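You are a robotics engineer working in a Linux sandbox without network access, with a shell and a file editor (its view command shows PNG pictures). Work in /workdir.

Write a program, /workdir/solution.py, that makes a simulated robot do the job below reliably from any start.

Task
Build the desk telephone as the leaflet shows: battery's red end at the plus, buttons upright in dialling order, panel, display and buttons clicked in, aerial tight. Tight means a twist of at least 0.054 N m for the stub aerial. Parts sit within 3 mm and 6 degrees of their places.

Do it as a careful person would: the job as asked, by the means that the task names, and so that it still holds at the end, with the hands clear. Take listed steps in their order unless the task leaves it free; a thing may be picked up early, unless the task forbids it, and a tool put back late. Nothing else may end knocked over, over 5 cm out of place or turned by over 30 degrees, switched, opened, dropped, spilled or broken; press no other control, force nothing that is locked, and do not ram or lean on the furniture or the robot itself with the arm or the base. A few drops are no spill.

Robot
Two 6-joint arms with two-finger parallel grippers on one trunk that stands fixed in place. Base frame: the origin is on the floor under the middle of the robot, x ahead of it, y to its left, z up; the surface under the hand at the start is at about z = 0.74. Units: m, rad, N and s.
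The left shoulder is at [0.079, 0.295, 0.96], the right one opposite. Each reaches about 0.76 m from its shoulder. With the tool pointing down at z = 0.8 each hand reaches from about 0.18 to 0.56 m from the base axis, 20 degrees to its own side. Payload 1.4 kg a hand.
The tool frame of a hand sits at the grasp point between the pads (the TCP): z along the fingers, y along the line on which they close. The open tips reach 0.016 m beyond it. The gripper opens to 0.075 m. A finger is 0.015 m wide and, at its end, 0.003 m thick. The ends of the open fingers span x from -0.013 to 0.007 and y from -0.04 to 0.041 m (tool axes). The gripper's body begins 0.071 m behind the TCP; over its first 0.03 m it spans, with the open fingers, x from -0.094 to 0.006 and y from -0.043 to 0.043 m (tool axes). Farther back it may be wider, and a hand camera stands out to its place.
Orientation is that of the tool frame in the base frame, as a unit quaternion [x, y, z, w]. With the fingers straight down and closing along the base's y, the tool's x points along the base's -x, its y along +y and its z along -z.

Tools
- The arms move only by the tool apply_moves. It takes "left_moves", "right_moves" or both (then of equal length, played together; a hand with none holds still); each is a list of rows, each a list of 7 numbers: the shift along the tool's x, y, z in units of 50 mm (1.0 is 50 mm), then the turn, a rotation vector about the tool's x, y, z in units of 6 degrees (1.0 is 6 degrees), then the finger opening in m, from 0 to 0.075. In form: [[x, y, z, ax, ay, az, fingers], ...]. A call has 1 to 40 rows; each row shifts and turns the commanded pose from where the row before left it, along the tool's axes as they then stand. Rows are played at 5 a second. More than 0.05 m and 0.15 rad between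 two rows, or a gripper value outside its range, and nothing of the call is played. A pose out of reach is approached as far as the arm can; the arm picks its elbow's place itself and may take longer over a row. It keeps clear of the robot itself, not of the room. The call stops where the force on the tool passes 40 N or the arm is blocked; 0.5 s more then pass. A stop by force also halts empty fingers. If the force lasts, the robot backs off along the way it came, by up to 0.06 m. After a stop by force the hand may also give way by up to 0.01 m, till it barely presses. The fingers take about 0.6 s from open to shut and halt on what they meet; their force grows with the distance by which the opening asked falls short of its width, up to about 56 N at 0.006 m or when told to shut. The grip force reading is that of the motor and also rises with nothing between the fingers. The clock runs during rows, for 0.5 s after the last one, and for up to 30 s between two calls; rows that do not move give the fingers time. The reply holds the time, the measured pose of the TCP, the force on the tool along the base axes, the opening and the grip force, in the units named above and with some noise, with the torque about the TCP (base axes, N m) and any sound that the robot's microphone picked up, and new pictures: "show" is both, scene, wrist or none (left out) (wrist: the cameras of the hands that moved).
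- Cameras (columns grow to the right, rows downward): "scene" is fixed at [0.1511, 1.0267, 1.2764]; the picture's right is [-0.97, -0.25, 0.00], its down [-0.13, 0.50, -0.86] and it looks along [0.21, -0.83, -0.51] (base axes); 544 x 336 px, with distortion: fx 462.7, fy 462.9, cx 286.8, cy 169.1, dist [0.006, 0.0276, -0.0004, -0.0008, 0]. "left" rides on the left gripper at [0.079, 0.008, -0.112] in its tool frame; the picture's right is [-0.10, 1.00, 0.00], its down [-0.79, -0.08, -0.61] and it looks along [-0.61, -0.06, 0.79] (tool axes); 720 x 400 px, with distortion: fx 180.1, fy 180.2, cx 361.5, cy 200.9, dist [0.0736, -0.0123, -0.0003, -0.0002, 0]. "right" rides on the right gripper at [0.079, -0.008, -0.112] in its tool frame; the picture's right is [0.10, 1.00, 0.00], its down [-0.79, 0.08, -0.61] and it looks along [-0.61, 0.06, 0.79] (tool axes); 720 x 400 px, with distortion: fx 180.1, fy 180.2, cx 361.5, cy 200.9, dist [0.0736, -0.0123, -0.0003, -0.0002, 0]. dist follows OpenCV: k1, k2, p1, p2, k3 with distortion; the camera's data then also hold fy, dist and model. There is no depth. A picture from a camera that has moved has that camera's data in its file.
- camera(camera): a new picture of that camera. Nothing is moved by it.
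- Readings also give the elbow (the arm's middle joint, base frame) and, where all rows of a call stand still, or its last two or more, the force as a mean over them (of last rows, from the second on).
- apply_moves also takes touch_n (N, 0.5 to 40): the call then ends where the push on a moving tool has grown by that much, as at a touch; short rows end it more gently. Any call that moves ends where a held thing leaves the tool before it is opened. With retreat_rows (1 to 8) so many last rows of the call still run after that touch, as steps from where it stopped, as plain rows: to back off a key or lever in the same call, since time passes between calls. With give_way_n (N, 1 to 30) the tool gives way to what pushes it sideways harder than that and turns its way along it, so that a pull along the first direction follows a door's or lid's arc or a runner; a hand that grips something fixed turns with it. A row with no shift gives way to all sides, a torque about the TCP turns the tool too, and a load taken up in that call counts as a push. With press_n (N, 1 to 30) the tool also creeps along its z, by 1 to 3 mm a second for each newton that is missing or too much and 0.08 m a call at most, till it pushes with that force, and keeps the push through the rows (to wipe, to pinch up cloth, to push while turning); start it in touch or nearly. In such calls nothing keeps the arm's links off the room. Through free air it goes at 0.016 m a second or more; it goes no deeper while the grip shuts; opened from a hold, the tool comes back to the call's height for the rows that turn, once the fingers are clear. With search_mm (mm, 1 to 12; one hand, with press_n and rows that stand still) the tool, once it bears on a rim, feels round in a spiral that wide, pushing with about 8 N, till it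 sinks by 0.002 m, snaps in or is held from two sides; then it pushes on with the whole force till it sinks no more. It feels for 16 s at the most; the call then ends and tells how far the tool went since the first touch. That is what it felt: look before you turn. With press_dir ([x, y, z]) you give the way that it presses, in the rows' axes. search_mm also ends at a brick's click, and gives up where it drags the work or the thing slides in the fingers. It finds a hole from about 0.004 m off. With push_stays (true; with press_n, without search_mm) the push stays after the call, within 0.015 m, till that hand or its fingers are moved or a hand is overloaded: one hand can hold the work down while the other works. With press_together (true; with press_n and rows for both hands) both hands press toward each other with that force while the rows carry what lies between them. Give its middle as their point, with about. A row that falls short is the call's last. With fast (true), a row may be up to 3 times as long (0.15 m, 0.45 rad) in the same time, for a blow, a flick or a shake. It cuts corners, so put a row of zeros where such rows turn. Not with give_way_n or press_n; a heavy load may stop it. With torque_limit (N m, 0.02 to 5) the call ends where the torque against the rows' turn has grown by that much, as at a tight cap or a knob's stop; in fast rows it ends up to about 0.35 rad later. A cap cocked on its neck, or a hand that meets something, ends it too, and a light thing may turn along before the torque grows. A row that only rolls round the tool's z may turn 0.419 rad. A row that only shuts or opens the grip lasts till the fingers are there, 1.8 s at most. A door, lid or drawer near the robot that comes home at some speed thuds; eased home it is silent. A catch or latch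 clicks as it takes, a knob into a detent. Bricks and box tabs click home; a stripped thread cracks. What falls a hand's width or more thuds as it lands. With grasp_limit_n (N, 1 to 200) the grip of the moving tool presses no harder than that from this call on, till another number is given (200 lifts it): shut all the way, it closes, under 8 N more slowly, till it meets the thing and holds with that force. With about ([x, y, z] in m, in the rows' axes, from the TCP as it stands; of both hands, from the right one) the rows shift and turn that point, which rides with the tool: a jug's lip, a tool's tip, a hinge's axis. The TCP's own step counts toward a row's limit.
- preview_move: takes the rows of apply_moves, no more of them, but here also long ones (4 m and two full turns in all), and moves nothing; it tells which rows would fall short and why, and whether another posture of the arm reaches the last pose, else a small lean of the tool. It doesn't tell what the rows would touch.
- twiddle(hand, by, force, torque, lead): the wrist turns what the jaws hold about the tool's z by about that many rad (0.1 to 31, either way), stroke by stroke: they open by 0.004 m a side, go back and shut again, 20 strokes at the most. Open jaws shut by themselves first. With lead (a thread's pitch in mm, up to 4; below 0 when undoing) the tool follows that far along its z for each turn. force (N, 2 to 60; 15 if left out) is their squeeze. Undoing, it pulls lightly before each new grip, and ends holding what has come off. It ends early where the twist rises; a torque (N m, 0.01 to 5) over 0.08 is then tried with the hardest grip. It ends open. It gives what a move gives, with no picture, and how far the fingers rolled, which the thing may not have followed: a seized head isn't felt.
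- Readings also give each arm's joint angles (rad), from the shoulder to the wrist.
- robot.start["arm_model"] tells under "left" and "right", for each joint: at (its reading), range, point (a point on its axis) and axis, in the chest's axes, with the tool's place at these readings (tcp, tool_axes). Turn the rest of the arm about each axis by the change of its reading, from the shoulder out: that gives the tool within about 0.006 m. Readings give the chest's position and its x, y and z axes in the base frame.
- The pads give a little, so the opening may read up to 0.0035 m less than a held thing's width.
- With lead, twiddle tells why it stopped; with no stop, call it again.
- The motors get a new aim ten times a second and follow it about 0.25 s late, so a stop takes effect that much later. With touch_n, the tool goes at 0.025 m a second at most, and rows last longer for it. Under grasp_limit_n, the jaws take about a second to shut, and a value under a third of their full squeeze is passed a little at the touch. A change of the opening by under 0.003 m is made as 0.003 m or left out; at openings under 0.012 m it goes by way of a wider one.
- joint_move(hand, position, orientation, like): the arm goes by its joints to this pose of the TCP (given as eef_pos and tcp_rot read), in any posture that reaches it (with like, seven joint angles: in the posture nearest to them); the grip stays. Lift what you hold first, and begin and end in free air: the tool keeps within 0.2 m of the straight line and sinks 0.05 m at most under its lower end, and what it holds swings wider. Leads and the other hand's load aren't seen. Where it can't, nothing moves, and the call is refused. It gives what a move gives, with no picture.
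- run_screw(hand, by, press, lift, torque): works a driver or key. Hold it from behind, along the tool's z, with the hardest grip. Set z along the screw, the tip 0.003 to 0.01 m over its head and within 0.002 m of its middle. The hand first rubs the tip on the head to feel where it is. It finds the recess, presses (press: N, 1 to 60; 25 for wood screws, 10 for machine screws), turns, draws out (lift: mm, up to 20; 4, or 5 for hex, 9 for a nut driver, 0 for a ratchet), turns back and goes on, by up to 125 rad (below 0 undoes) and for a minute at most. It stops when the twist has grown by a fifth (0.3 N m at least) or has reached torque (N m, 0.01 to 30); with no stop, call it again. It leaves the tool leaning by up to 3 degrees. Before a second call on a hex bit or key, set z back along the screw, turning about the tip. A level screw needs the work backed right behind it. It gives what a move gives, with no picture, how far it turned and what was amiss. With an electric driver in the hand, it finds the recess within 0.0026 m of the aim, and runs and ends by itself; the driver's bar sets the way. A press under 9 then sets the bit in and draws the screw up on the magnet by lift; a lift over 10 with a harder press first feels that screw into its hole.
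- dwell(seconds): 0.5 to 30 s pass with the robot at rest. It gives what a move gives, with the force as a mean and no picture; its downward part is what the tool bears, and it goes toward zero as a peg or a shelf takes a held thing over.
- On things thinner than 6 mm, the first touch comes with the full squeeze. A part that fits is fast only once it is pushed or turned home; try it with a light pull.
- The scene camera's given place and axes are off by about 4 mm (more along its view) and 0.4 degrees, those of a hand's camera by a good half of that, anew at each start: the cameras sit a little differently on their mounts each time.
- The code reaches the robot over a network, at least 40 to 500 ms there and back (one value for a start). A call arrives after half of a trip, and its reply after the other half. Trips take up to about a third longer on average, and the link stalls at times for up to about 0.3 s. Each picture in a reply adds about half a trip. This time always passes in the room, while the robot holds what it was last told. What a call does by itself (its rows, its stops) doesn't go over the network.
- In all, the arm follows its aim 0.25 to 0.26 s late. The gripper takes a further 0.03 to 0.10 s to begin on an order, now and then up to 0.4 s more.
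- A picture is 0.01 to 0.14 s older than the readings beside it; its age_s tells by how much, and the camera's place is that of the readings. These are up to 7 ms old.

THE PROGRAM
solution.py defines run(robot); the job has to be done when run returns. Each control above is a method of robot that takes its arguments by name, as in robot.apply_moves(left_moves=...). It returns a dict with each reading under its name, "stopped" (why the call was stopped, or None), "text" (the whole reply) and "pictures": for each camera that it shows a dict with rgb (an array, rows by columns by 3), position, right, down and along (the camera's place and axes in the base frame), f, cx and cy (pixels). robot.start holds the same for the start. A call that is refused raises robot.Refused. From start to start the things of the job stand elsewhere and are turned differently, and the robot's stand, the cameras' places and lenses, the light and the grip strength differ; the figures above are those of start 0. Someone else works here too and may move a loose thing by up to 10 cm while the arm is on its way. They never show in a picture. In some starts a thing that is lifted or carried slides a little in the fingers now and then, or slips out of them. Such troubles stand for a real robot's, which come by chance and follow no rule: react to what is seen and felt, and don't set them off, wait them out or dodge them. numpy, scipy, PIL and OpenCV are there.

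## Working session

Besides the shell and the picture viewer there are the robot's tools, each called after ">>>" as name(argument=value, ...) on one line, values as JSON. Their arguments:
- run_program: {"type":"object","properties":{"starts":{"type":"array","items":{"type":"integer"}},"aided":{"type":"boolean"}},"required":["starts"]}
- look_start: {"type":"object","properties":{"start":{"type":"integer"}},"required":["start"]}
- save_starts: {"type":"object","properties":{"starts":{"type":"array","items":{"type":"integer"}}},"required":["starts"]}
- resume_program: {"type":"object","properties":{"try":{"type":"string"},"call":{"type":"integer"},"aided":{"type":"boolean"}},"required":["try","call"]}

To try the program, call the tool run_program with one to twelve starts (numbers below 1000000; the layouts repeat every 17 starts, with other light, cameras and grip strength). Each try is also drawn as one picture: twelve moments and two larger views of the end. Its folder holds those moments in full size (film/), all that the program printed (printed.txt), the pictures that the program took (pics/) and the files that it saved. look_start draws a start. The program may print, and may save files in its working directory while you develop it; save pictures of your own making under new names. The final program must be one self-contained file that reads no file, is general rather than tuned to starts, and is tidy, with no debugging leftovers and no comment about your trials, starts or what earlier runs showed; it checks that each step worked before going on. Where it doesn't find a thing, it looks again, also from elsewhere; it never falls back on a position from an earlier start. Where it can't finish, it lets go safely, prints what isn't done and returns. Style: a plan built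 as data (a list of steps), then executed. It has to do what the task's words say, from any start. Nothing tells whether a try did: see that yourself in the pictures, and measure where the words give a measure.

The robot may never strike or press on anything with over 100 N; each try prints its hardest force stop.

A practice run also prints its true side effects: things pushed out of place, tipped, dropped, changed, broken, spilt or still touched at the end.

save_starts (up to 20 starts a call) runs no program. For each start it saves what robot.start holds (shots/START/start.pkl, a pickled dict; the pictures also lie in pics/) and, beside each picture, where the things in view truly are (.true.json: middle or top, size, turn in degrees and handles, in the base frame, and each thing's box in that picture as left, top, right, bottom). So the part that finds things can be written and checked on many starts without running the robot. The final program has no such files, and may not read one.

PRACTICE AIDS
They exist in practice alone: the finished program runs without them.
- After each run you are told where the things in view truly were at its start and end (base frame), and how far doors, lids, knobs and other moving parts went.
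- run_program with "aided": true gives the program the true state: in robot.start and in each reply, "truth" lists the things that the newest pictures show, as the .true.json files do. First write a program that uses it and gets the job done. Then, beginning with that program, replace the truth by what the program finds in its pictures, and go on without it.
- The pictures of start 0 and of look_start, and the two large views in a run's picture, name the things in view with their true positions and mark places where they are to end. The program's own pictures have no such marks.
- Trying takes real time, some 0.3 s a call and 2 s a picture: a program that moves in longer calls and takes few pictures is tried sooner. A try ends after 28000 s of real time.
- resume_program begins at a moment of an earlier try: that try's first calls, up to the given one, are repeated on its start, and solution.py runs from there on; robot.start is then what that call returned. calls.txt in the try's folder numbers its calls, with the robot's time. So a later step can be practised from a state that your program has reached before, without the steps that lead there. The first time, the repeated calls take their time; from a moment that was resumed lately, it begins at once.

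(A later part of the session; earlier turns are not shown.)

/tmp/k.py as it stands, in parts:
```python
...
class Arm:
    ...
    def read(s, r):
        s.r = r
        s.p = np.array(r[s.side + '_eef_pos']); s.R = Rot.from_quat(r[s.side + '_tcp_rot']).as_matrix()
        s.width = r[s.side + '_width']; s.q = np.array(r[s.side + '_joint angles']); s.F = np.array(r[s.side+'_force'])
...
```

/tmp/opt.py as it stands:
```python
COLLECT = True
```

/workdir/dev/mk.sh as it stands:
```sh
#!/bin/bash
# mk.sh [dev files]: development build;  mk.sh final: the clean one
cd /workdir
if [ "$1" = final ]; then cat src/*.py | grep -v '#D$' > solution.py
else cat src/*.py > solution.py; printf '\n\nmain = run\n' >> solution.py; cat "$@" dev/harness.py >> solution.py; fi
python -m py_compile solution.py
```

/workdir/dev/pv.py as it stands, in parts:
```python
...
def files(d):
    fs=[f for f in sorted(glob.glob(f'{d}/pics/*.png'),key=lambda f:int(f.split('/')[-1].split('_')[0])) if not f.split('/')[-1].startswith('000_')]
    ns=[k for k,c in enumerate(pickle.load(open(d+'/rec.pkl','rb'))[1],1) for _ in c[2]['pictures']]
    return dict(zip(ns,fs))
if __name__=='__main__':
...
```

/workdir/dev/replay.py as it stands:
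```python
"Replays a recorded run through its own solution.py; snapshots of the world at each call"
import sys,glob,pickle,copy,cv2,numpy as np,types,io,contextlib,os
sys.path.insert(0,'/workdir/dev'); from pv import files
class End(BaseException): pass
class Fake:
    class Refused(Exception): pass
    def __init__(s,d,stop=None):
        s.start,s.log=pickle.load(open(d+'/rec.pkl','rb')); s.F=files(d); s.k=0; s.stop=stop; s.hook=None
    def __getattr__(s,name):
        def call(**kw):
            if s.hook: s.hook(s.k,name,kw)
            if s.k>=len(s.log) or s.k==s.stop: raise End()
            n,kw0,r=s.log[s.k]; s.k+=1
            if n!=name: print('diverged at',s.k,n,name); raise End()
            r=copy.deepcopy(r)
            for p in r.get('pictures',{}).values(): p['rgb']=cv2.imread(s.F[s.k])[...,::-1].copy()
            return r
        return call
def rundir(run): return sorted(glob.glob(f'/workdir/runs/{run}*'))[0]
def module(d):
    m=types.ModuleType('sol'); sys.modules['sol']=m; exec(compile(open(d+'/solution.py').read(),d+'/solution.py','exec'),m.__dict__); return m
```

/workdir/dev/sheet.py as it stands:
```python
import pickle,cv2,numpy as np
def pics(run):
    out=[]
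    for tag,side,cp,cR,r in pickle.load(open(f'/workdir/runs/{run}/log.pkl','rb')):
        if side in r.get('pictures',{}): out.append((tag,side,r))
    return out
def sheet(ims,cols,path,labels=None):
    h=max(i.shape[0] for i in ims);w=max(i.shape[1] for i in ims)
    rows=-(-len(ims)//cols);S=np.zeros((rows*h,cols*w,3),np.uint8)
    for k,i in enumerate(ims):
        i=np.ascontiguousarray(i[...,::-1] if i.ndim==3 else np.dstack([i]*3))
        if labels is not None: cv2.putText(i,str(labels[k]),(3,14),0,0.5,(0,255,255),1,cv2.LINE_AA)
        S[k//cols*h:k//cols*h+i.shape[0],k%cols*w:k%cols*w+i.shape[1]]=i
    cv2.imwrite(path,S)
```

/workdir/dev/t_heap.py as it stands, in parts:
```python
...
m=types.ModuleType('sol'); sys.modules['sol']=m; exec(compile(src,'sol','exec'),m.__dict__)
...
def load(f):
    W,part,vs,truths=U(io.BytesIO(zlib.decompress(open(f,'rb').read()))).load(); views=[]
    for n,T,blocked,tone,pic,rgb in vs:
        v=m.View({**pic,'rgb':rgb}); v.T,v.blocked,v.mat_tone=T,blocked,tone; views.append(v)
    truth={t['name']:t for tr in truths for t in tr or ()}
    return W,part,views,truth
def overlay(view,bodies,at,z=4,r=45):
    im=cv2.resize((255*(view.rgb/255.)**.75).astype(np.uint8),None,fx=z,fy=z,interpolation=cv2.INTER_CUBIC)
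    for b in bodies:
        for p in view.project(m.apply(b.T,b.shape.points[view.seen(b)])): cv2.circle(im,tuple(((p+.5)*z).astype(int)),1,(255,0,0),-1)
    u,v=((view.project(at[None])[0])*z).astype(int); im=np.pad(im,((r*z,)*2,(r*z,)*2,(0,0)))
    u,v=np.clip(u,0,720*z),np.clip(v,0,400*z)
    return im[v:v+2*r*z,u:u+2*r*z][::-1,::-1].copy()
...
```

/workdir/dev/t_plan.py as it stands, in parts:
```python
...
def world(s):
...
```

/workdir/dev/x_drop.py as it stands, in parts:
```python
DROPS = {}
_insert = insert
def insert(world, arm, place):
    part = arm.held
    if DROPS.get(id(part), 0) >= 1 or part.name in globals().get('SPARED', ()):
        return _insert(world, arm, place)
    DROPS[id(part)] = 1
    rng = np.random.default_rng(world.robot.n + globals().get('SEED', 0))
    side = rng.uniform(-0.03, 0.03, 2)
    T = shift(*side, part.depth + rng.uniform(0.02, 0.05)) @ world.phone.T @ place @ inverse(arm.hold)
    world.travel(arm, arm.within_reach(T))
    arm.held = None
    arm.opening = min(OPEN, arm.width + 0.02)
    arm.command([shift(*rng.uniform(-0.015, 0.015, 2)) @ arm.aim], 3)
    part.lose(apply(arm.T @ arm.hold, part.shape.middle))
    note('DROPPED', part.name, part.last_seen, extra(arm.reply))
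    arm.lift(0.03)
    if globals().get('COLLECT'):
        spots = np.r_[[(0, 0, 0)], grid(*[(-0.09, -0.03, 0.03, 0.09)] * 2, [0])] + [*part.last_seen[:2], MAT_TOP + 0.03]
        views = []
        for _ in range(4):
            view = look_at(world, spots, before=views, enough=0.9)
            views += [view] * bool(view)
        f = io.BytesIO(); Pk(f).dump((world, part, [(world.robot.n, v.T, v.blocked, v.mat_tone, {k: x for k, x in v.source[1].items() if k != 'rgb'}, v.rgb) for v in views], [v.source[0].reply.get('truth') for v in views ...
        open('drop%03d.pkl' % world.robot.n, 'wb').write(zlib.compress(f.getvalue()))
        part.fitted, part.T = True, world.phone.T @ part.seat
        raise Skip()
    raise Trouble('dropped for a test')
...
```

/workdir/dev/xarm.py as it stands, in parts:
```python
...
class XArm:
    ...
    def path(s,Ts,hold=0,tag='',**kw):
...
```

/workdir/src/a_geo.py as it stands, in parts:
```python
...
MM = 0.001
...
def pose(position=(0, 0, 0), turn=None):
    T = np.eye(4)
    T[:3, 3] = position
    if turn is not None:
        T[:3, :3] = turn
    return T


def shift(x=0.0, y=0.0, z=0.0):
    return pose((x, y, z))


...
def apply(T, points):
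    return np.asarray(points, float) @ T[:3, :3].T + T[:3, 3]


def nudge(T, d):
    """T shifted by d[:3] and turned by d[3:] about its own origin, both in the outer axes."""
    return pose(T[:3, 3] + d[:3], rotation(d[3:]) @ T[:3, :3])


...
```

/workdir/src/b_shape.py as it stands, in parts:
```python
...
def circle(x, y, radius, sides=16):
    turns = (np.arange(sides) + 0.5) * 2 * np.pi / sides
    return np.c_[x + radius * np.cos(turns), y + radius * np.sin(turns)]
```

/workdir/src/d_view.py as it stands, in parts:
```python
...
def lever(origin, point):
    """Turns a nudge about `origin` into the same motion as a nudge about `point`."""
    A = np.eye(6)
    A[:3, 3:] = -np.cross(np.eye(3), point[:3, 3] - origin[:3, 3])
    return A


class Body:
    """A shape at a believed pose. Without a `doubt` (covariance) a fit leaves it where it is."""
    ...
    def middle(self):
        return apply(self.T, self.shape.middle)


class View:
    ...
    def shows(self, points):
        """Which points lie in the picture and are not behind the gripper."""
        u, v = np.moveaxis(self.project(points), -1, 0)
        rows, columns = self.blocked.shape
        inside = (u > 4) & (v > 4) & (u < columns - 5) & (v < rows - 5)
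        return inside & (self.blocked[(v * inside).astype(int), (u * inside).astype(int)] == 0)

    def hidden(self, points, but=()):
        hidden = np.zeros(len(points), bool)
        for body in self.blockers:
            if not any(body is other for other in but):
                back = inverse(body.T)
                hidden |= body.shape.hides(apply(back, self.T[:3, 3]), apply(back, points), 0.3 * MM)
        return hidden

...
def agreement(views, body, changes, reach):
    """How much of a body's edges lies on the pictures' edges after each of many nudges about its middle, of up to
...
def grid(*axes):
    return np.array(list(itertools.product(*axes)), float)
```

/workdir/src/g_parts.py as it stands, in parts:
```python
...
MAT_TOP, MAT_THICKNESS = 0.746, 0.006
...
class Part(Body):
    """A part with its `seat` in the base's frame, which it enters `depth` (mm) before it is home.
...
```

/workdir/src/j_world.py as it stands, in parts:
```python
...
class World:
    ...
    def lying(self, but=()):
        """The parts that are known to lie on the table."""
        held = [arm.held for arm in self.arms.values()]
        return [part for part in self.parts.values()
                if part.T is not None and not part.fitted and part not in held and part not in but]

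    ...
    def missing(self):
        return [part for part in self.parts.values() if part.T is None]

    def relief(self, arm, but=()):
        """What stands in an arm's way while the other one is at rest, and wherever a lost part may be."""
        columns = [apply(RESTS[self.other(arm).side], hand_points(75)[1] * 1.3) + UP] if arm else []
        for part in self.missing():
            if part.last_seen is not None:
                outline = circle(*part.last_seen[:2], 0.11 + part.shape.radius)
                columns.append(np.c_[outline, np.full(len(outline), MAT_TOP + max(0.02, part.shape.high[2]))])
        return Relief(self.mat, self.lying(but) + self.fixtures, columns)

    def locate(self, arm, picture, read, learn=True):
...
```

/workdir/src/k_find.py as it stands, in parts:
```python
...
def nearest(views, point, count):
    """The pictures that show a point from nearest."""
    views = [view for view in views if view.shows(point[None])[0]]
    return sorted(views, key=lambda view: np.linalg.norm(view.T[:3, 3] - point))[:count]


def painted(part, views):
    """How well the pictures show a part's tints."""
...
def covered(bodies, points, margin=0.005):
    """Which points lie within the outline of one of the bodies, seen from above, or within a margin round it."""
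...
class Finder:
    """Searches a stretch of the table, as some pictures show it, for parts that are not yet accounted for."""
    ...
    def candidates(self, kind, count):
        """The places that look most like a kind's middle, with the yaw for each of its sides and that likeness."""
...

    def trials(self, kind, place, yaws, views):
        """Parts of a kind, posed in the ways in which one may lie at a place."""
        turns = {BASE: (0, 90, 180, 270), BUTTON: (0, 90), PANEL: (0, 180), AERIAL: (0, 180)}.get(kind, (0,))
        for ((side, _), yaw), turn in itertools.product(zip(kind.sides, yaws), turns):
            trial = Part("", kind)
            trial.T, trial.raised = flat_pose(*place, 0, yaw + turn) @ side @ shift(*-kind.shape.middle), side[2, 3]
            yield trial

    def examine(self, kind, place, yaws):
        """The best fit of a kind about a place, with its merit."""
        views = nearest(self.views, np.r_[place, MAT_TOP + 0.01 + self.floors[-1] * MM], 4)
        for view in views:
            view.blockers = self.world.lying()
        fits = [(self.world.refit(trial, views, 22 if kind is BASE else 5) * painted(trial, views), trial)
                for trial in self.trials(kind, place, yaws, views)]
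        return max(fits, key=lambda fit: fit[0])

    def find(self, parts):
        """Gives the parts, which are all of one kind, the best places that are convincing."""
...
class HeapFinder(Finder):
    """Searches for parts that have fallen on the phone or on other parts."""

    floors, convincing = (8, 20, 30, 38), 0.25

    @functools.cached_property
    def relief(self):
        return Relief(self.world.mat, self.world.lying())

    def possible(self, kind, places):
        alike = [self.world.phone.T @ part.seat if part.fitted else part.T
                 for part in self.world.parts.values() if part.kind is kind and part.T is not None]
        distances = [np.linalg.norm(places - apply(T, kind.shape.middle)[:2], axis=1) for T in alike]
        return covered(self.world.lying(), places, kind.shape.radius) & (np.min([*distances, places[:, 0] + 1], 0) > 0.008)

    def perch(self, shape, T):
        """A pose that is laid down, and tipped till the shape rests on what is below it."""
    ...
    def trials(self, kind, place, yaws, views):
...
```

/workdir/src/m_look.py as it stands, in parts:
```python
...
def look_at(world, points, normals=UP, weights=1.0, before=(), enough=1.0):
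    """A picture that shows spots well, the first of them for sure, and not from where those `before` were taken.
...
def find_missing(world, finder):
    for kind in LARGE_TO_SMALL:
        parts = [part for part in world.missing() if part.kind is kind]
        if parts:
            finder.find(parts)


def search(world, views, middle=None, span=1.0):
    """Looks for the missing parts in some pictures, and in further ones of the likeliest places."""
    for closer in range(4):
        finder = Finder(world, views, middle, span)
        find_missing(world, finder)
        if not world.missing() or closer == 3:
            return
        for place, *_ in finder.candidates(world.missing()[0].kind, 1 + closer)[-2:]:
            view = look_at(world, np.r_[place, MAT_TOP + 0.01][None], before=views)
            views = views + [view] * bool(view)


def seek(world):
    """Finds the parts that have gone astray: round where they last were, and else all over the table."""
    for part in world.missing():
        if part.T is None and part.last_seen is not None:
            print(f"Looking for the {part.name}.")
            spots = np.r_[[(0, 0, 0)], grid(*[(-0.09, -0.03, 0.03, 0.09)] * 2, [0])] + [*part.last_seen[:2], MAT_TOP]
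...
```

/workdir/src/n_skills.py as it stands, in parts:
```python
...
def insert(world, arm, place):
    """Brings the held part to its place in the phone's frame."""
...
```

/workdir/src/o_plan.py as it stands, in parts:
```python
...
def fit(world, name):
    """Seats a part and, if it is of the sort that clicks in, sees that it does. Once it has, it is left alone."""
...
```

View /tmp/a.png

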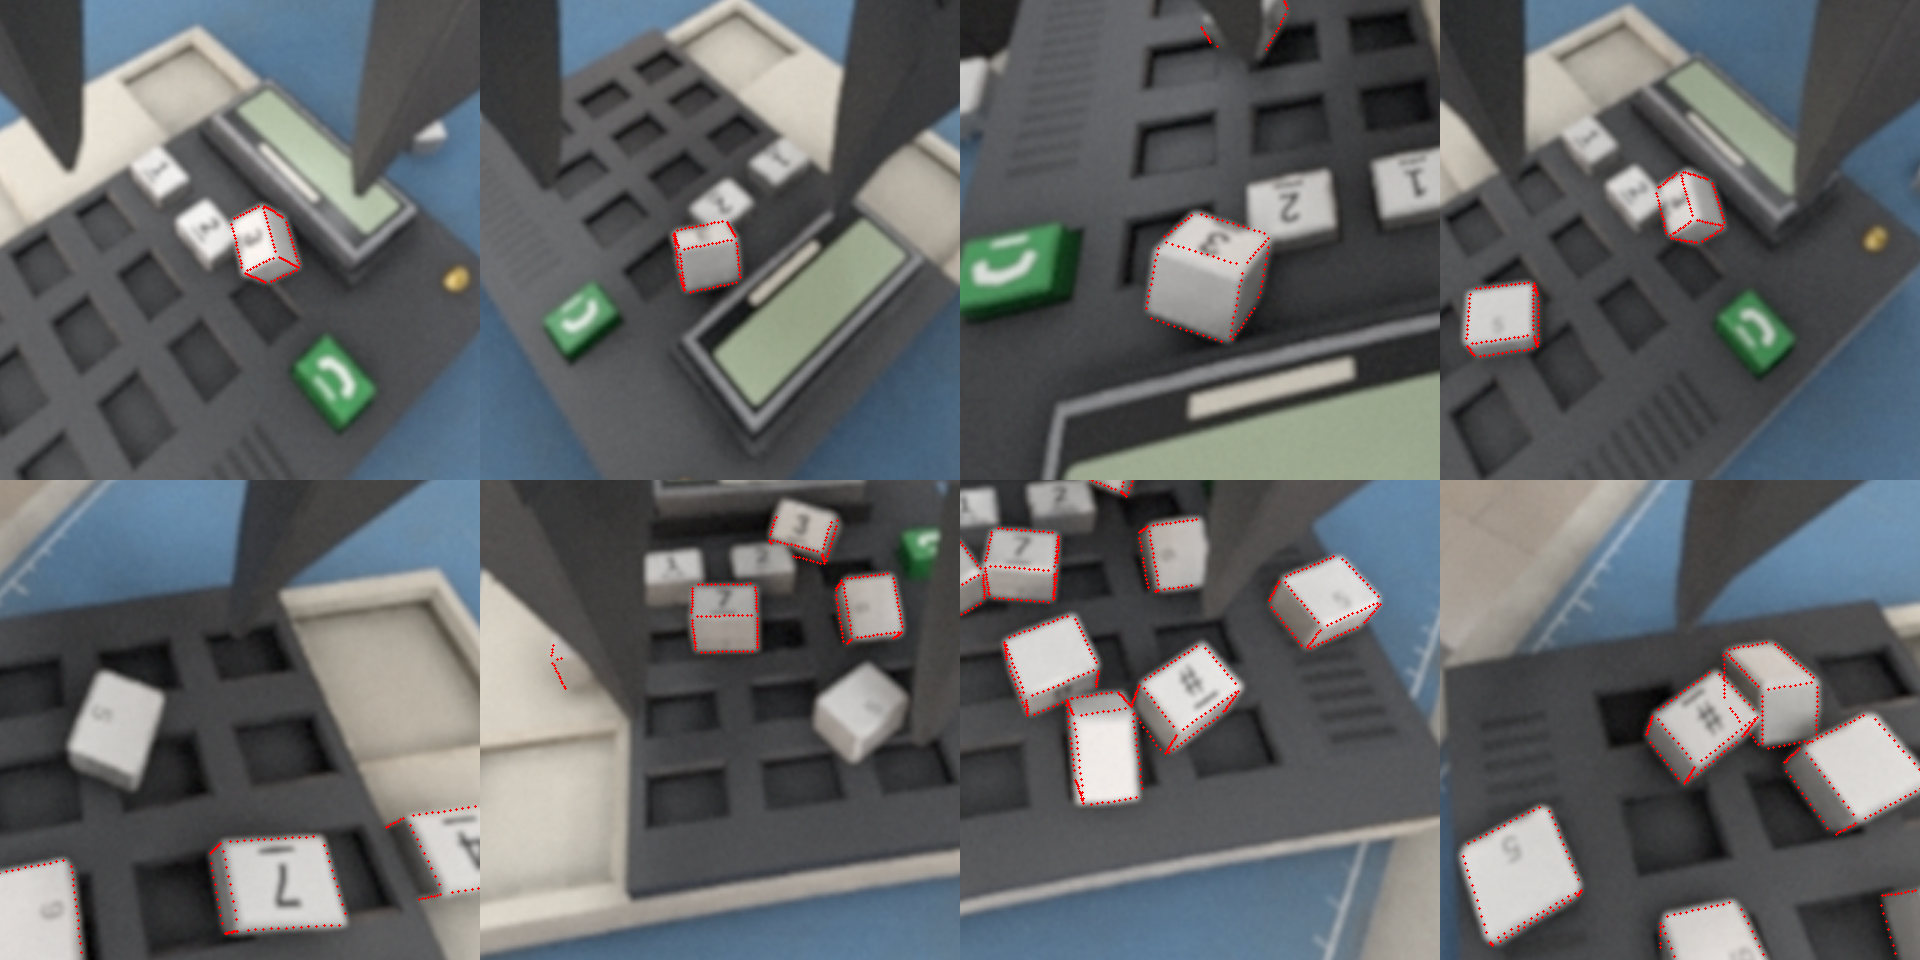

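```bash
cd /workdir; python - <<'P'
def sub(f,a,b):
    s=open(f).read(); assert s.count(a)==1,(f,a,s.count(a)); open(f,'w').write(s.replace(a,b))
f='src/k_find.py'
s=open(f).read()
i=s.index('    def trials(self, kind, place, yaws, views):\n        bodies')
s=s[:i]+'''    def trials(self, kind, place, yaws, views):
        steps = np.arange(-6, 7, 1.5) * MM
        changes = grid(steps, steps, steps[1::2], [0], [0], steps[2:7:2] / kind.shape.radius)
        for trial in super().trials(kind, place, yaws, views):
            guesses = []
            for offset in grid(*[(-0.005, 0, 0.005)] * 2):
                body = Body(kind.shape, self.perch(kind.shape, shift(*offset) @ trial.T))
                scores, amount = agreement(views, body, changes, 8)
                change = lever(pose(body.middle), body.T) @ changes[scores.argmax()]
                guesses.append((scores.max() / (amount + 10), nudge(body.T, change)))
            for _, T in sorted(guesses, key=lambda guess: -guess[0])[:3]:
                other = Part("", kind)
                other.T, other.perched = T, True
                yield other
'''
open(f,'w').write(s)
sub(f,'floors, convincing = (8, 20, 30, 38), 0.25','floors, convincing = (8, 20, 30, 38), 0.3')
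sub(f,'''        alike = [self.world.phone.T @ part.seat if part.fitted else part.T
                 for part in self.world.parts.values() if part.kind is kind and part.T is not None]
        distances = [np.linalg.norm(places - apply(T, kind.shape.middle)[:2], axis=1) for T in alike]
        return covered(self.world.lying(), places, kind.shape.radius) & (np.min([*distances, places[:, 0] + 1], 0) > 0.008)
''','''        possible = covered(self.world.lying(), places, kind.shape.radius)
        for part in self.world.parts.values():
            if part.kind is kind and part.T is not None:
                T = self.world.phone.T @ part.seat if part.fitted else part.T
                possible &= np.linalg.norm(places - apply(T, kind.shape.middle)[:2], axis=1) > 0.008
        return possible
''')
sub(f,'''    def examine(self, kind, place, yaws):
        """The best fit of a kind about a place, with its merit."""
        views = nearest(self.views, np.r_[place, MAT_TOP + 0.01 + self.floors[-1] * MM], 4)
''','''    def spot(self, place):
        return np.r_[place, MAT_TOP + 0.01 + self.floors[-1] * MM]

    def examine(self, kind, place, yaws):
        """The best fit of a kind about a place, with its merit."""
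        views = nearest(self.views, self.spot(place), 4)
''')
sub('src/m_look.py','''    """Looks for the missing parts in some pictures, and in further ones of the likeliest places."""
    for closer in range(4):
        finder = Finder(world, views, middle, span)
        find_missing(world, finder)
        if not world.missing() or closer == 3:
            return
        for place, *_ in finder.candidates(world.missing()[0].kind, 1 + closer)[-2:]:
            view = look_at(world, np.r_[place, MAT_TOP + 0.01][None], before=views)
            views = views + [view] * bool(view)
''','''    """Looks for the missing parts in some pictures, and in further ones of the likeliest places.

    Round a `middle` from which a part can have fallen, the search takes in the tops of other things.
    """
    fallen = middle is not None and middle[2] > MAT_TOP + 0.02 and world.phone.T is not None
    for closer in range(4):
        finders = [sort(world, views, middle, span) for sort in (Finder, HeapFinder)[:1 + fallen]]
        for finder in finders:
            find_missing(world, finder)
        if not world.missing() or closer == 3:
            return
        for finder in finders:
            for place, *_ in finder.candidates(world.missing()[0].kind, 1 + closer)[-2:]:
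                view = look_at(world, finder.spot(place)[None], before=views)
                views = views + [view] * bool(view)
''')
sub('src/j_world.py','''                outline = circle(*part.last_seen[:2], 0.11 + part.shape.radius)
                columns.append(np.c_[outline, np.full(len(outline), MAT_TOP + max(0.02, part.shape.high[2]))])
''','''                outline = circle(*part.last_seen[:2], 0.11 + part.shape.radius)
                floor = np.clip(part.last_seen[2] - part.shape.middle[2], MAT_TOP, MAT_TOP + 0.04)
                columns.append(np.c_[outline, np.full(len(outline), floor + max(0.02, part.shape.high[2]))])
''')
P
cd dev; export OMP_NUM_THREADS=1 OPENBLAS_NUM_THREADS=1; python t_heap.py 036 1 3 4 5 | grep -v "^ *$"
python - <<'P'
s=open('/workdir/dev/pv.py').read()
s=s.replace("    return dict(zip(ns,fs))","    return dict(zip(ns,fs[len(fs)-len(ns):]))")
open('/workdir/dev/pv.py','w').write(s)
s=open('/workdir/dev/x_drop.py').read()
s=s.replace("    DROPS[id(part)] = 1\n    rng = np.random.default_rng(world.robot.n + globals().get('SEED', 0))\n","    DROPS[id(part)] = 1\n    rng = np.random.default_rng(world.robot.n + globals().get('SEED', 0))\n    if rng.uniform() > globals().get('CHANCE', 1): return _insert(world, arm, place)\n")
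open('/workdir/dev/x_drop.py','w').write(s)
P
echo "CHANCE = 0.6" > /tmp/opt.py; cd ..; dev/mk.sh dev/x_drop.py /tmp/opt.py
```

```text
1 button 4 2 4
    button 3 0.53/0.68 0.52/0.28 0.51/0.30 0.51/0.67 0.39/0.46 0.36/0.29
      number three button [1. 0. 0.] tilt 40 142
      number four button [-0.  0. -0.] tilt 0 1
      12 s
3 button 6 4 4
    button 3 0.74/0.27 0.63/0.68 0.56/0.62 0.53/0.40 0.51/0.46 0.50/0.40 0.49/0.47 0.45/0.59 0.44/0.34
      number five button [ 1.  0. -1.] tilt 90 88
      number six button [ 0.  0. -1.] tilt 90 90
      number three button [1. 1. 0.] tilt 41 46
      display unit [-18. -14.  11.] tilt 0 88
      13 s
4 button 7 5 4
    button 3 0.61/0.69 0.56/0.67 0.55/0.27 0.49/0.59 0.47/0.61 0.37/0.38 0.34/0.20 0.32/0.40 0.31/0.11 0.29/0.40
      number six button [1. 0. 1.] tilt 90 92
      number seven button [1. 0. 1.] tilt 0 2
      number three button [1. 0. 0.] tilt 41 141
      number four button [1. 0. 0.] tilt 0 1
      none
      15 s
5 button 8 6 4
    button 3 0.61/0.61 0.59/0.66 0.56/0.41 0.54/0.43 0.53/0.67 0.47/0.52 0.47/0.54 0.46/0.48 0.34/0.47 0.33/0.16 0.31/0.19 0.30/0.34
      number five button [0. 0. 0.] tilt 90 88
      number six button [0. 0. 1.] tilt 90 89
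      number seven button [0. 0. 1.] tilt 0 1
      display unit [34. 13. -4.] tilt 0 90
      number four button [-0.  1.  1.] tilt 0 0
      number three button [-1. -1. -0.] tilt 41 90
      17 s
```

```bash
cd /workdir/dev; export OMP_NUM_THREADS=1 OPENBLAS_NUM_THREADS=1; cat > /tmp/t5.py <<'P'
import sys; sys.path.insert(0,'/workdir/dev')
from t_heap import *
d=rundir('036'); ims=[]
for k,c in ((3,0),(4,2),(3,6),(5,6)):
    W,part,views,truth=load(sorted(glob.glob(d+'/drop*.pkl'))[k])
    for p in W.parts.values():
        if p.fitted and p.kind is m.BUTTON and p.last_seen is not None and p.name not in ('button 1','button 2','button call'): p.fitted,p.T=False,None
    F=m.HeapFinder(W,views,part.last_seen,0.13); place,yaws,l=F.candidates(m.BUTTON,10)[c]
    merit,t=F.examine(m.BUTTON,place,yaws); print(place,yaws,l,merit,t.middle,m.painted(t,views),[(n,x['centre'],x['yaw'],x['tilt']) for n,x in truth.items() if np.linalg.norm(x['centre'][:2]-place)<0.015 and 'button' in n])
    ims+=[overlay(v,[t],t.middle,4,50) for v in views]
sheet(ims,4,'/tmp/a.png')
P
python /tmp/t5.py
```

```text
[ 0.46 -0.12] [147.27  16.36 147.27] 0.7397703528404236 0.2739566115934705 [ 0.46 -0.12  0.75] 0.5145268220115792 []
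[ 0.45 -0.08] [ 49.09  49.09 130.91] 0.5461578965187073 0.27060563973819235 [ 0.44 -0.07  0.8 ] 0.5793478342669981 []
[0.46 0.04] [49.09 49.09 49.09] 0.48876914381980896 0.4668679004171683 [0.46 0.04 0.78] 0.7313788299566334 [('number four button', [0.459, 0.044, 0.778], -136.0, 0)]
[ 0.5  -0.06] [ 49.09 130.91  49.09] 0.47001397609710693 0.5365439672911434 [ 0.5  -0.05  0.78] 0.5804669095410241 []
```

View /tmp/a.png

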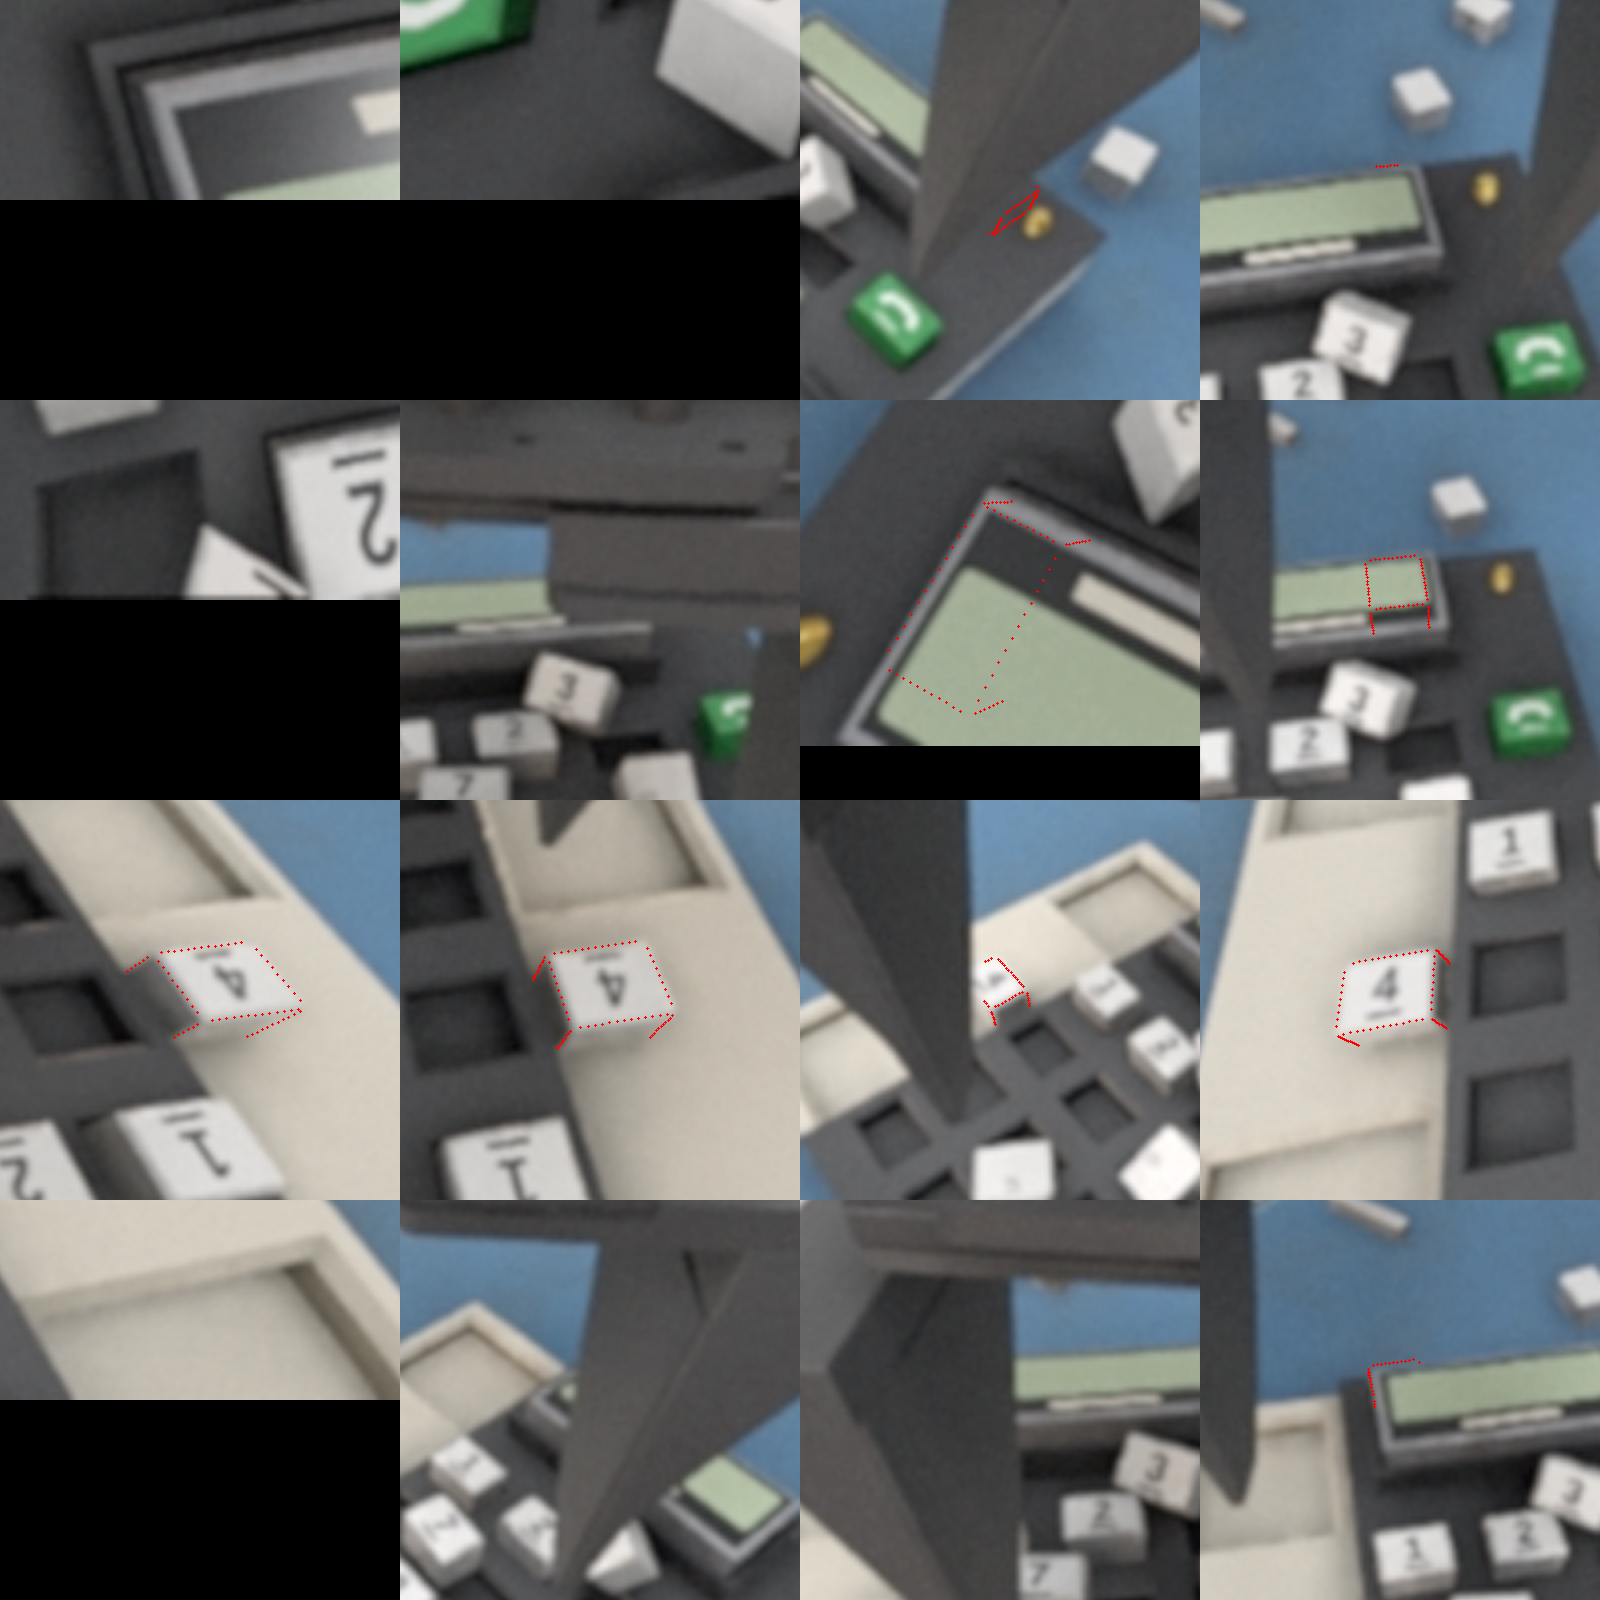

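```bash
cd /workdir; python - <<'P'
def sub(f,a,b):
    s=open(f).read(); assert s.count(a)==1,(f,a,s.count(a)); open(f,'w').write(s.replace(a,b))
f='src/k_find.py'
sub(f,'''                other.T, other.perched = T, True
                yield other
''','''                other.T, other.perched, paint = T, True, apply(T, kind.paint[0][0])
                if sum(np.mean(view.shows(paint) & ~view.hidden(paint)) for view in views) > 1.2:
                    yield other
''')
sub(f,'''        return max(fits, key=lambda fit: fit[0])

    def find''','''        return max(fits, key=lambda fit: fit[0], default=(0.0, None))

    def find''')
sub(f,'(8, 20, 30, 38), 0.3','(8, 20, 30, 38), 0.33')
P
cd dev; export OMP_NUM_THREADS=1 OPENBLAS_NUM_THREADS=1; python t_heap.py 036 3 5 6 7 | grep -v "^ *$"; cd ..; dev/mk.sh dev/x_drop.py /tmp/opt.py
```

```text
3 button 6 4 4
    button 3 0.74/0.00 0.63/0.68 0.56/0.62 0.53/0.40 0.51/0.00 0.50/0.40 0.49/0.47 0.45/0.59 0.44/0.00
      number five button [ 1.  0. -1.] tilt 90 88
      number six button [ 0.  0. -1.] tilt 90 90
      number three button [1. 1. 0.] tilt 41 46
      number four button [0. 0. 0.] tilt 0 1
      12 s
5 button 8 6 4
    button 3 0.61/0.61 0.59/0.66 0.56/0.28 0.54/0.00 0.53/0.67 0.47/0.52 0.47/0.00 0.46/0.48 0.34/0.00 0.33/0.00 0.31/0.19 0.30/0.34
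      number five button [0. 0. 0.] tilt 90 88
      number six button [0. 0. 1.] tilt 90 89
      number seven button [0. 0. 1.] tilt 0 1
      number four button [-0.  1.  1.] tilt 0 0
      number three button [-1. -1. -0.] tilt 41 90
      none
      16 s
6 button 9 7 4
    button 3 0.67/0.63 0.67/0.67 0.64/0.66 0.62/0.62 0.54/0.71 0.51/0.00 0.43/0.48 0.34/0.40 0.32/0.00 0.31/0.19 0.30/0.29 0.28/0.19 0.26/0.29
      number five button [ 0.  0. -0.] tilt 90 89
      number three button [1. 0. 0.] tilt 41 141
      number six button [0. 1. 0.] tilt 90 93
      number seven button [0. 0. 1.] tilt 0 1
      number seven button [17. 16. -1.] tilt 0 5
      number four button [-0.  0.  0.] tilt 0 3
      none
      26 s
7 button * 8 4
    button 3 0.62/0.66 0.60/0.60 0.57/0.00 0.55/0.62 0.54/0.53 0.52/0.19 0.46/0.48 0.46/0.52 0.30/0.38 0.30/0.41 0.29/0.36 0.29/0.00 0.27/0.29 0.25/0.30 0.25/0.27
      number seven button [17. 17.  0.] tilt 0 5
      number three button [ 5. -3. -1.] tilt 41 85
      number seven button [0. 0. 1.] tilt 0 5
      number four button [-29.  51.  -6.] tilt 0 92
      number four button [-1.  0.  1.] tilt 0 2
      number eight button [-3.  5.  7.] tilt 90 93
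      none
      none
      26 s
```

>>> run_program(starts=[28,29,20,22], aided=true)

```text
start 28: the program ran to its end; ended at 1586 s after 569 calls; force stops 0; side effects: none; picture: runs/037_start28/film.png
truly, at the start (base frame, m): telephone base middle [0.415, 0.03, 0.758], turned -90.0 degrees; phone cell pack middle [0.382, 0.407, 0.752], turned -17.0 degrees; round loudspeaker middle [0.275, 0.406, 0.753], turned -179.0 degrees; main circuit board middle [0.548, -0.175, 0.759], turned -90.0 degrees; cordless handset middle [0.509, 0.404, 0.764], turned 8.0 degrees; keypad panel middle [0.373, 0.236, 0.758], turned -93.0 degrees; display unit middle [0.519, -0.308, 0.755], turned -144.0 degrees; number one button middle [0.308, -0.286, 0.754], turned -94.0 degrees; number two button middle [0.432, -0.178, 0.753], turned -5.0 degrees; number three button middle [0.29, -0.184, 0.753], turned 8.0 degrees; number four button middle [0.412, -0.286, 0.754], turned -89.0 degrees; number five button middle [0.36, -0.182, 0.754], turned -97.0 degrees; number six button middle [0.49, -0.157, 0.753], turned -173.0 degrees; call button middle [0.354, -0.105, 0.753], turned -111.0 degrees; number seven button middle [0.396, -0.213, 0.753], turned 159.0 degrees; number eight button middle [0.262, -0.103, 0.753], turned 153.0 degrees
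truly, at the end (base frame, m): telephone base middle [0.383, 0.028, 0.758], turned -121.0 degrees; phone cell pack middle [0.346, 0.048, 0.757], turned -121.0 degrees; main circuit board middle [0.406, -0.019, 0.76], turned 59.0 degrees; cordless handset middle [0.509, 0.404, 0.764], turned 8.0 degrees; keypad panel middle [0.375, -0.006, 0.782], turned -121.0 degrees; display unit middle [0.519, -0.308, 0.755], turned -144.0 degrees; number one button middle [0.308, -0.286, 0.754], turned -94.0 degrees; number two button middle [0.432, -0.178, 0.753], turned -5.0 degrees; number three button middle [0.29, -0.184, 0.753], turned 8.0 degrees; number four button middle [0.412, -0.286, 0.754], turned -89.0 degrees; number five button middle [0.36, -0.182, 0.754], turned -97.0 degrees; number six button middle [0.49, -0.157, 0.753], turned -173.0 degrees; call button middle [0.354, -0.105, 0.753], turned -111.0 degrees; number seven button middle [0.396, -0.213, 0.753], turned 159.0 degrees; number eight button middle [0.262, -0.103, 0.753], turned 153.0 degrees; number nine button middle [0.36, -0.286, 0.754], turned -83.0 degrees
Trouble on the way to fit the board: the fingers missed the board.
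Trouble on the way to fit the board: dropped for a test.
Looking for the board.
Trouble on the way to fit the panel: dropped for a test.
Looking for the panel.
Looking for the base.
Trouble on the way to fit the panel: can't find the base.
Looking for the base.
Trouble on the way to fit the panel: can't find the base.
Looking for the base.
Trouble on the way to fit the panel: can't find the base.
Looking for the base.
Trouble on the way to fit the panel: can't find the base.
Looking for the base.
Trouble on the way to fit the panel: can't find the base.
Looking for the base.
Trouble on the way to fit the panel: can't find the base.
Looking for the base.
Trouble on the way to fit the panel: can't find the base.
Looking for the base.
Trouble on the way to fit the panel: can't find the base.
Not done: fit the panel; fit the display; fit button call; fit button 1; fit button 2; fit button 3; fit button 4; fit button 5; fit button 6; fit button 7; fit button 8; fit button 9; fit button *; fit button 0; fit button #; stand the aerial on its stud; screw the aerial tight; lay the handset in its cradle; take the hands clear
calls 569 cpu 362 MB 456

start 29: the program ran to its end; ended at 1076 s after 425 calls; force stops 0; side effects: none; picture: runs/037_start29/film.png
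truly, at the start (base frame, m): telephone base middle [0.564, 0.09, 0.758], turned -1.0 degrees; phone cell pack middle [0.42, 0.219, 0.752], turned 78.0 degrees; round loudspeaker middle [0.422, 0.367, 0.753], turned 11.0 degrees; main circuit board middle [0.698, -0.138, 0.759], turned -90.0 degrees; cordless handset middle [0.657, 0.445, 0.764], turned -154.0 degrees; keypad panel middle [0.567, 0.267, 0.758], turned -90.0 degrees; display unit middle [0.527, -0.321, 0.755], turned -96.0 degrees; number one button middle [0.458, -0.248, 0.754], turned -94.0 degrees; number two button middle [0.562, -0.145, 0.754], turned -86.0 degrees; number three button middle [0.453, -0.16, 0.753], turned 13.0 degrees; number four button middle [0.562, -0.249, 0.754], turned -89.0 degrees; number five button middle [0.51, -0.145, 0.754], turned -97.0 degrees; number six button middle [0.614, -0.093, 0.754], turned -82.0 degrees; call button middle [0.512, -0.11, 0.753], turned 135.0 degrees; number seven button middle [0.551, -0.18, 0.753], turned -42.0 degrees; number eight button middle [0.418, -0.039, 0.753], turned 7.0 degrees
truly, at the end (base frame, m): telephone base middle [0.484, 0.087, 0.758], turned 90.0 degrees; phone cell pack middle [0.464, 0.106, 0.757], turned 110.0 degrees; round loudspeaker middle [0.526, 0.145, 0.758], turned -107.0 degrees; main circuit board middle [0.698, -0.138, 0.759], turned -90.0 degrees; cordless handset middle [0.657, 0.445, 0.764], turned -154.0 degrees; keypad panel middle [0.567, 0.267, 0.758], turned -90.0 degrees; display unit middle [0.527, -0.321, 0.755], turned -96.0 degrees; number one button middle [0.458, -0.248, 0.754], turned -94.0 degrees; number two button middle [0.562, -0.145, 0.754], turned -86.0 degrees; number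 three button middle [0.453, -0.16, 0.753], turned 13.0 degrees; number four button middle [0.562, -0.249, 0.754], turned -89.0 degrees; number five button middle [0.51, -0.145, 0.754], turned -97.0 degrees; number six button middle [0.614, -0.093, 0.754], turned -82.0 degrees; call button middle [0.512, -0.11, 0.753], turned 135.0 degrees; number seven button middle [0.551, -0.18, 0.753], turned -42.0 degrees; number eight button middle [0.418, -0.039, 0.753], turned 7.0 degrees
Trouble on the way to fit the battery: dropped for a test.
Looking for the battery.
Trouble on the way to fit the battery: can't find the battery.
Looking for the battery.
Trouble on the way to fit the battery: can't find the battery.
Looking for the battery.
Trouble on the way to fit the battery: can't find the battery.
Looking for the battery.
Trouble on the way to fit the battery: can't find the battery.
Looking for the battery.
Trouble on the way to fit the battery: can't find the battery.
Looking for the battery.
Trouble on the way to fit the battery: can't find the battery.
Looking for the battery.
Trouble on the way to fit the battery: can't find the battery.
Looking for the battery.
Trouble on the way to fit the battery: can't find the battery.
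Not done: fit the battery; fit the board; fit the panel; fit the display; fit button call; fit button 1; fit button 2; fit button 3; fit button 4; fit button 5; fit button 6; fit button 7; fit button 8; fit button 9; fit button *; fit button 0; fit button #; stand the aerial on its stud; screw the aerial tight; lay the handset in its cradle; take the hands clear
calls 425 cpu 184 MB 451

start 20: the program ran to its end; ended at 1484 s after 622 calls; force stops 0; side effects: none; picture: runs/037_start20/film.png
truly, at the start (base frame, m): telephone base middle [0.507, 0.075, 0.758], turned 158.0 degrees; phone cell pack middle [0.521, 0.404, 0.752], turned -23.0 degrees; round loudspeaker middle [0.44, 0.477, 0.753], turned -159.0 degrees; main circuit board middle [0.648, -0.125, 0.759], turned -90.0 degrees; cordless handset middle [0.619, 0.472, 0.764], turned -19.0 degrees; keypad panel middle [0.515, 0.28, 0.758], turned -90.0 degrees; display unit middle [0.659, -0.239, 0.755], turned -96.0 degrees; number one button middle [0.428, -0.218, 0.753], turned -85.0 degrees; number two button middle [0.531, -0.124, 0.753], turned 75.0 degrees; number three button middle [0.408, -0.132, 0.754], turned -91.0 degrees; number four button middle [0.542, -0.23, 0.753], turned -115.0 degrees; number five button middle [0.46, -0.132, 0.754], turned -97.0 degrees; number six button middle [0.586, -0.082, 0.753], turned 174.0 degrees; call button middle [0.46, -0.08, 0.754], turned -87.0 degrees; number seven button middle [0.512, -0.184, 0.754], turned -96.0 degrees; number eight button middle [0.343, -0.003, 0.75], turned 164.0 degrees
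truly, at the end (base frame, m): telephone base middle [0.454, 0.109, 0.758], turned -180.0 degrees; cordless handset middle [0.619, 0.472, 0.764], turned -19.0 degrees; keypad panel middle [0.425, 0.109, 0.778], turned -180.0 degrees; display unit middle [0.439, 0.049, 0.789], turned -180.0 degrees; number one button middle [0.469, 0.114, 0.788], turned -178.0 degrees; number two button middle [0.531, -0.124, 0.753], turned 75.0 degrees; number three button middle [0.408, -0.132, 0.754], turned -91.0 degrees; number four button middle [0.542, -0.23, 0.753], turned -115.0 degrees; number five button middle [0.46, -0.132, 0.754], turned -97.0 degrees; number six button middle [0.586, -0.082, 0.753], turned 174.0 degrees; call button middle [0.379, 0.095, 0.781], turned 180.0 degrees; number seven button middle [0.512, -0.184, 0.754], turned -96.0 degrees; number eight button middle [0.342, -0.003, 0.747], turned 164.0 degrees; number nine button middle [0.46, -0.236, 0.754], turned -83.0 degrees; star button middle [0.53, -0.088, 0.753], turned 35.0 degrees; number zero button middle [0.46, -0.184, 0.754], turned -90.0 degrees
Looking for the display.
Trouble on the way to fit button 1: dropped for a test.
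Looking for the button 1.
Trouble on the way to fit button 1: the button 1 is not where it was.
Looking for the button 1.
Trouble on the way to fit button 1: can't find the button 1.
Looking for the button 1.
Trouble on the way to fit button 1: the fingers missed the button 1.
Looking for the button 1.
Trouble on the way to fit button 1: the button 1 is not where it was.
Looking for the button 1.
Trouble on the way to fit button 1: can't find the button 1.
Looking for the button 1.
Trouble on the way to fit button 1: can't find the button 1.
Looking for the button 1.
Trouble on the way to fit button 1: can't find the button 1.
Looking for the button 1.
Trouble on the way to fit button 1: the button 1 is not where it was.
Not done: fit button 1; fit button 2; fit button 3; fit button 4; fit button 5; fit button 6; fit button 7; fit button 8; fit button 9; fit button *; fit button 0; fit button #; stand the aerial on its stud; screw the aerial tight; lay the handset in its cradle; take the hands clear
calls 622 cpu 223 MB 791

start 22: the program ran to its end; ended at 597 s after 270 calls; force stops 0; side effects: dp eight on the floor; picture: runs/037_start22/film.png
truly, at the start (base frame, m): telephone base middle [0.49, 0.085, 0.758], turned -2.0 degrees; phone cell pack middle [0.379, 0.391, 0.752], turned -25.0 degrees; round loudspeaker middle [0.328, 0.477, 0.753], turned -16.0 degrees; main circuit board middle [0.545, -0.139, 0.759], turned -90.0 degrees; cordless handset middle [0.265, 0.356, 0.764], turned -175.0 degrees; keypad panel middle [0.411, 0.266, 0.758], turned -90.0 degrees; display unit middle [0.351, -0.322, 0.755], turned -18.0 degrees; number one button middle [0.305, -0.25, 0.754], turned -94.0 degrees; number two button middle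 [0.409, -0.146, 0.754], turned -86.0 degrees; number three button middle [0.314, -0.176, 0.753], turned 26.0 degrees; number four button middle [0.452, -0.227, 0.753], turned 120.0 degrees; number five button middle [0.379, -0.148, 0.753], turned 103.0 degrees; number six button middle [0.472, -0.077, 0.753], turned 111.0 degrees; call button middle [0.385, -0.057, 0.753], turned 37.0 degrees; number seven button middle [0.409, -0.198, 0.754], turned -96.0 degrees; number eight button middle [0.253, -0.055, 0.753], turned -89.0 degrees
truly, at the end (base frame, m): telephone base middle [0.335, 0.064, 0.758], turned -90.0 degrees; phone cell pack middle [0.294, 0.062, 0.757], turned -90.0 degrees; round loudspeaker middle [0.294, 0.006, 0.758], turned -107.0 degrees; main circuit board middle [0.602, -0.134, 0.751], turned -88.0 degrees; cordless handset middle [0.265, 0.356, 0.764], turned -175.0 degrees; keypad panel middle [0.411, 0.266, 0.758], turned -90.0 degrees; display unit middle [0.351, -0.322, 0.755], turned -18.0 degrees; number one button middle [0.305, -0.25, 0.754], turned -94.0 degrees; number two button middle [0.409, -0.146, 0.754], turned -86.0 degrees; number three button middle [0.314, -0.176, 0.753], turned 26.0 degrees; number four button middle [0.451, -0.227, 0.753], turned 120.0 degrees; number five button middle [0.379, -0.148, 0.753], turned 103.0 degrees; number six button middle [0.471, -0.077, 0.753], turned 111.0 degrees; call button middle [0.385, -0.057, 0.753], turned 37.0 degrees; number seven button middle [0.409, -0.198, 0.754], turned -96.0 degrees; number nine button middle [0.338, -0.246, 0.753], turned 62.0 degrees
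Trouble on the way to fit the board: the fingers missed the board.
Looking for the board.
Trouble on the way to fit the board: the mat is not in sight.
Looking for the board.
Trouble on the way to fit the board: the mat is not in sight.
Looking for the board.
Trouble on the way to fit the board: the mat is not in sight.
Looking for the board.
Trouble on the way to fit the board: the mat is not in sight.
Looking for the board.
Trouble on the way to fit the board: the mat is not in sight.
Looking for the board.
Trouble on the way to fit the board: the mat is not in sight.
Looking for the board.
Trouble on the way to fit the board: can't find the board.
Looking for the board.
Trouble on the way to fit the board: the mat is not in sight.
Not done: fit the board; fit the panel; fit the display; fit button call; fit button 1; fit button 2; fit button 3; fit button 4; fit button 5; fit button 6; fit button 7; fit button 8; fit button 9; fit button *; fit button 0; fit button #; stand the aerial on its stud; screw the aerial tight; lay the handset in its cradle; take the hands clear
calls 270 cpu 114 MB 384
```

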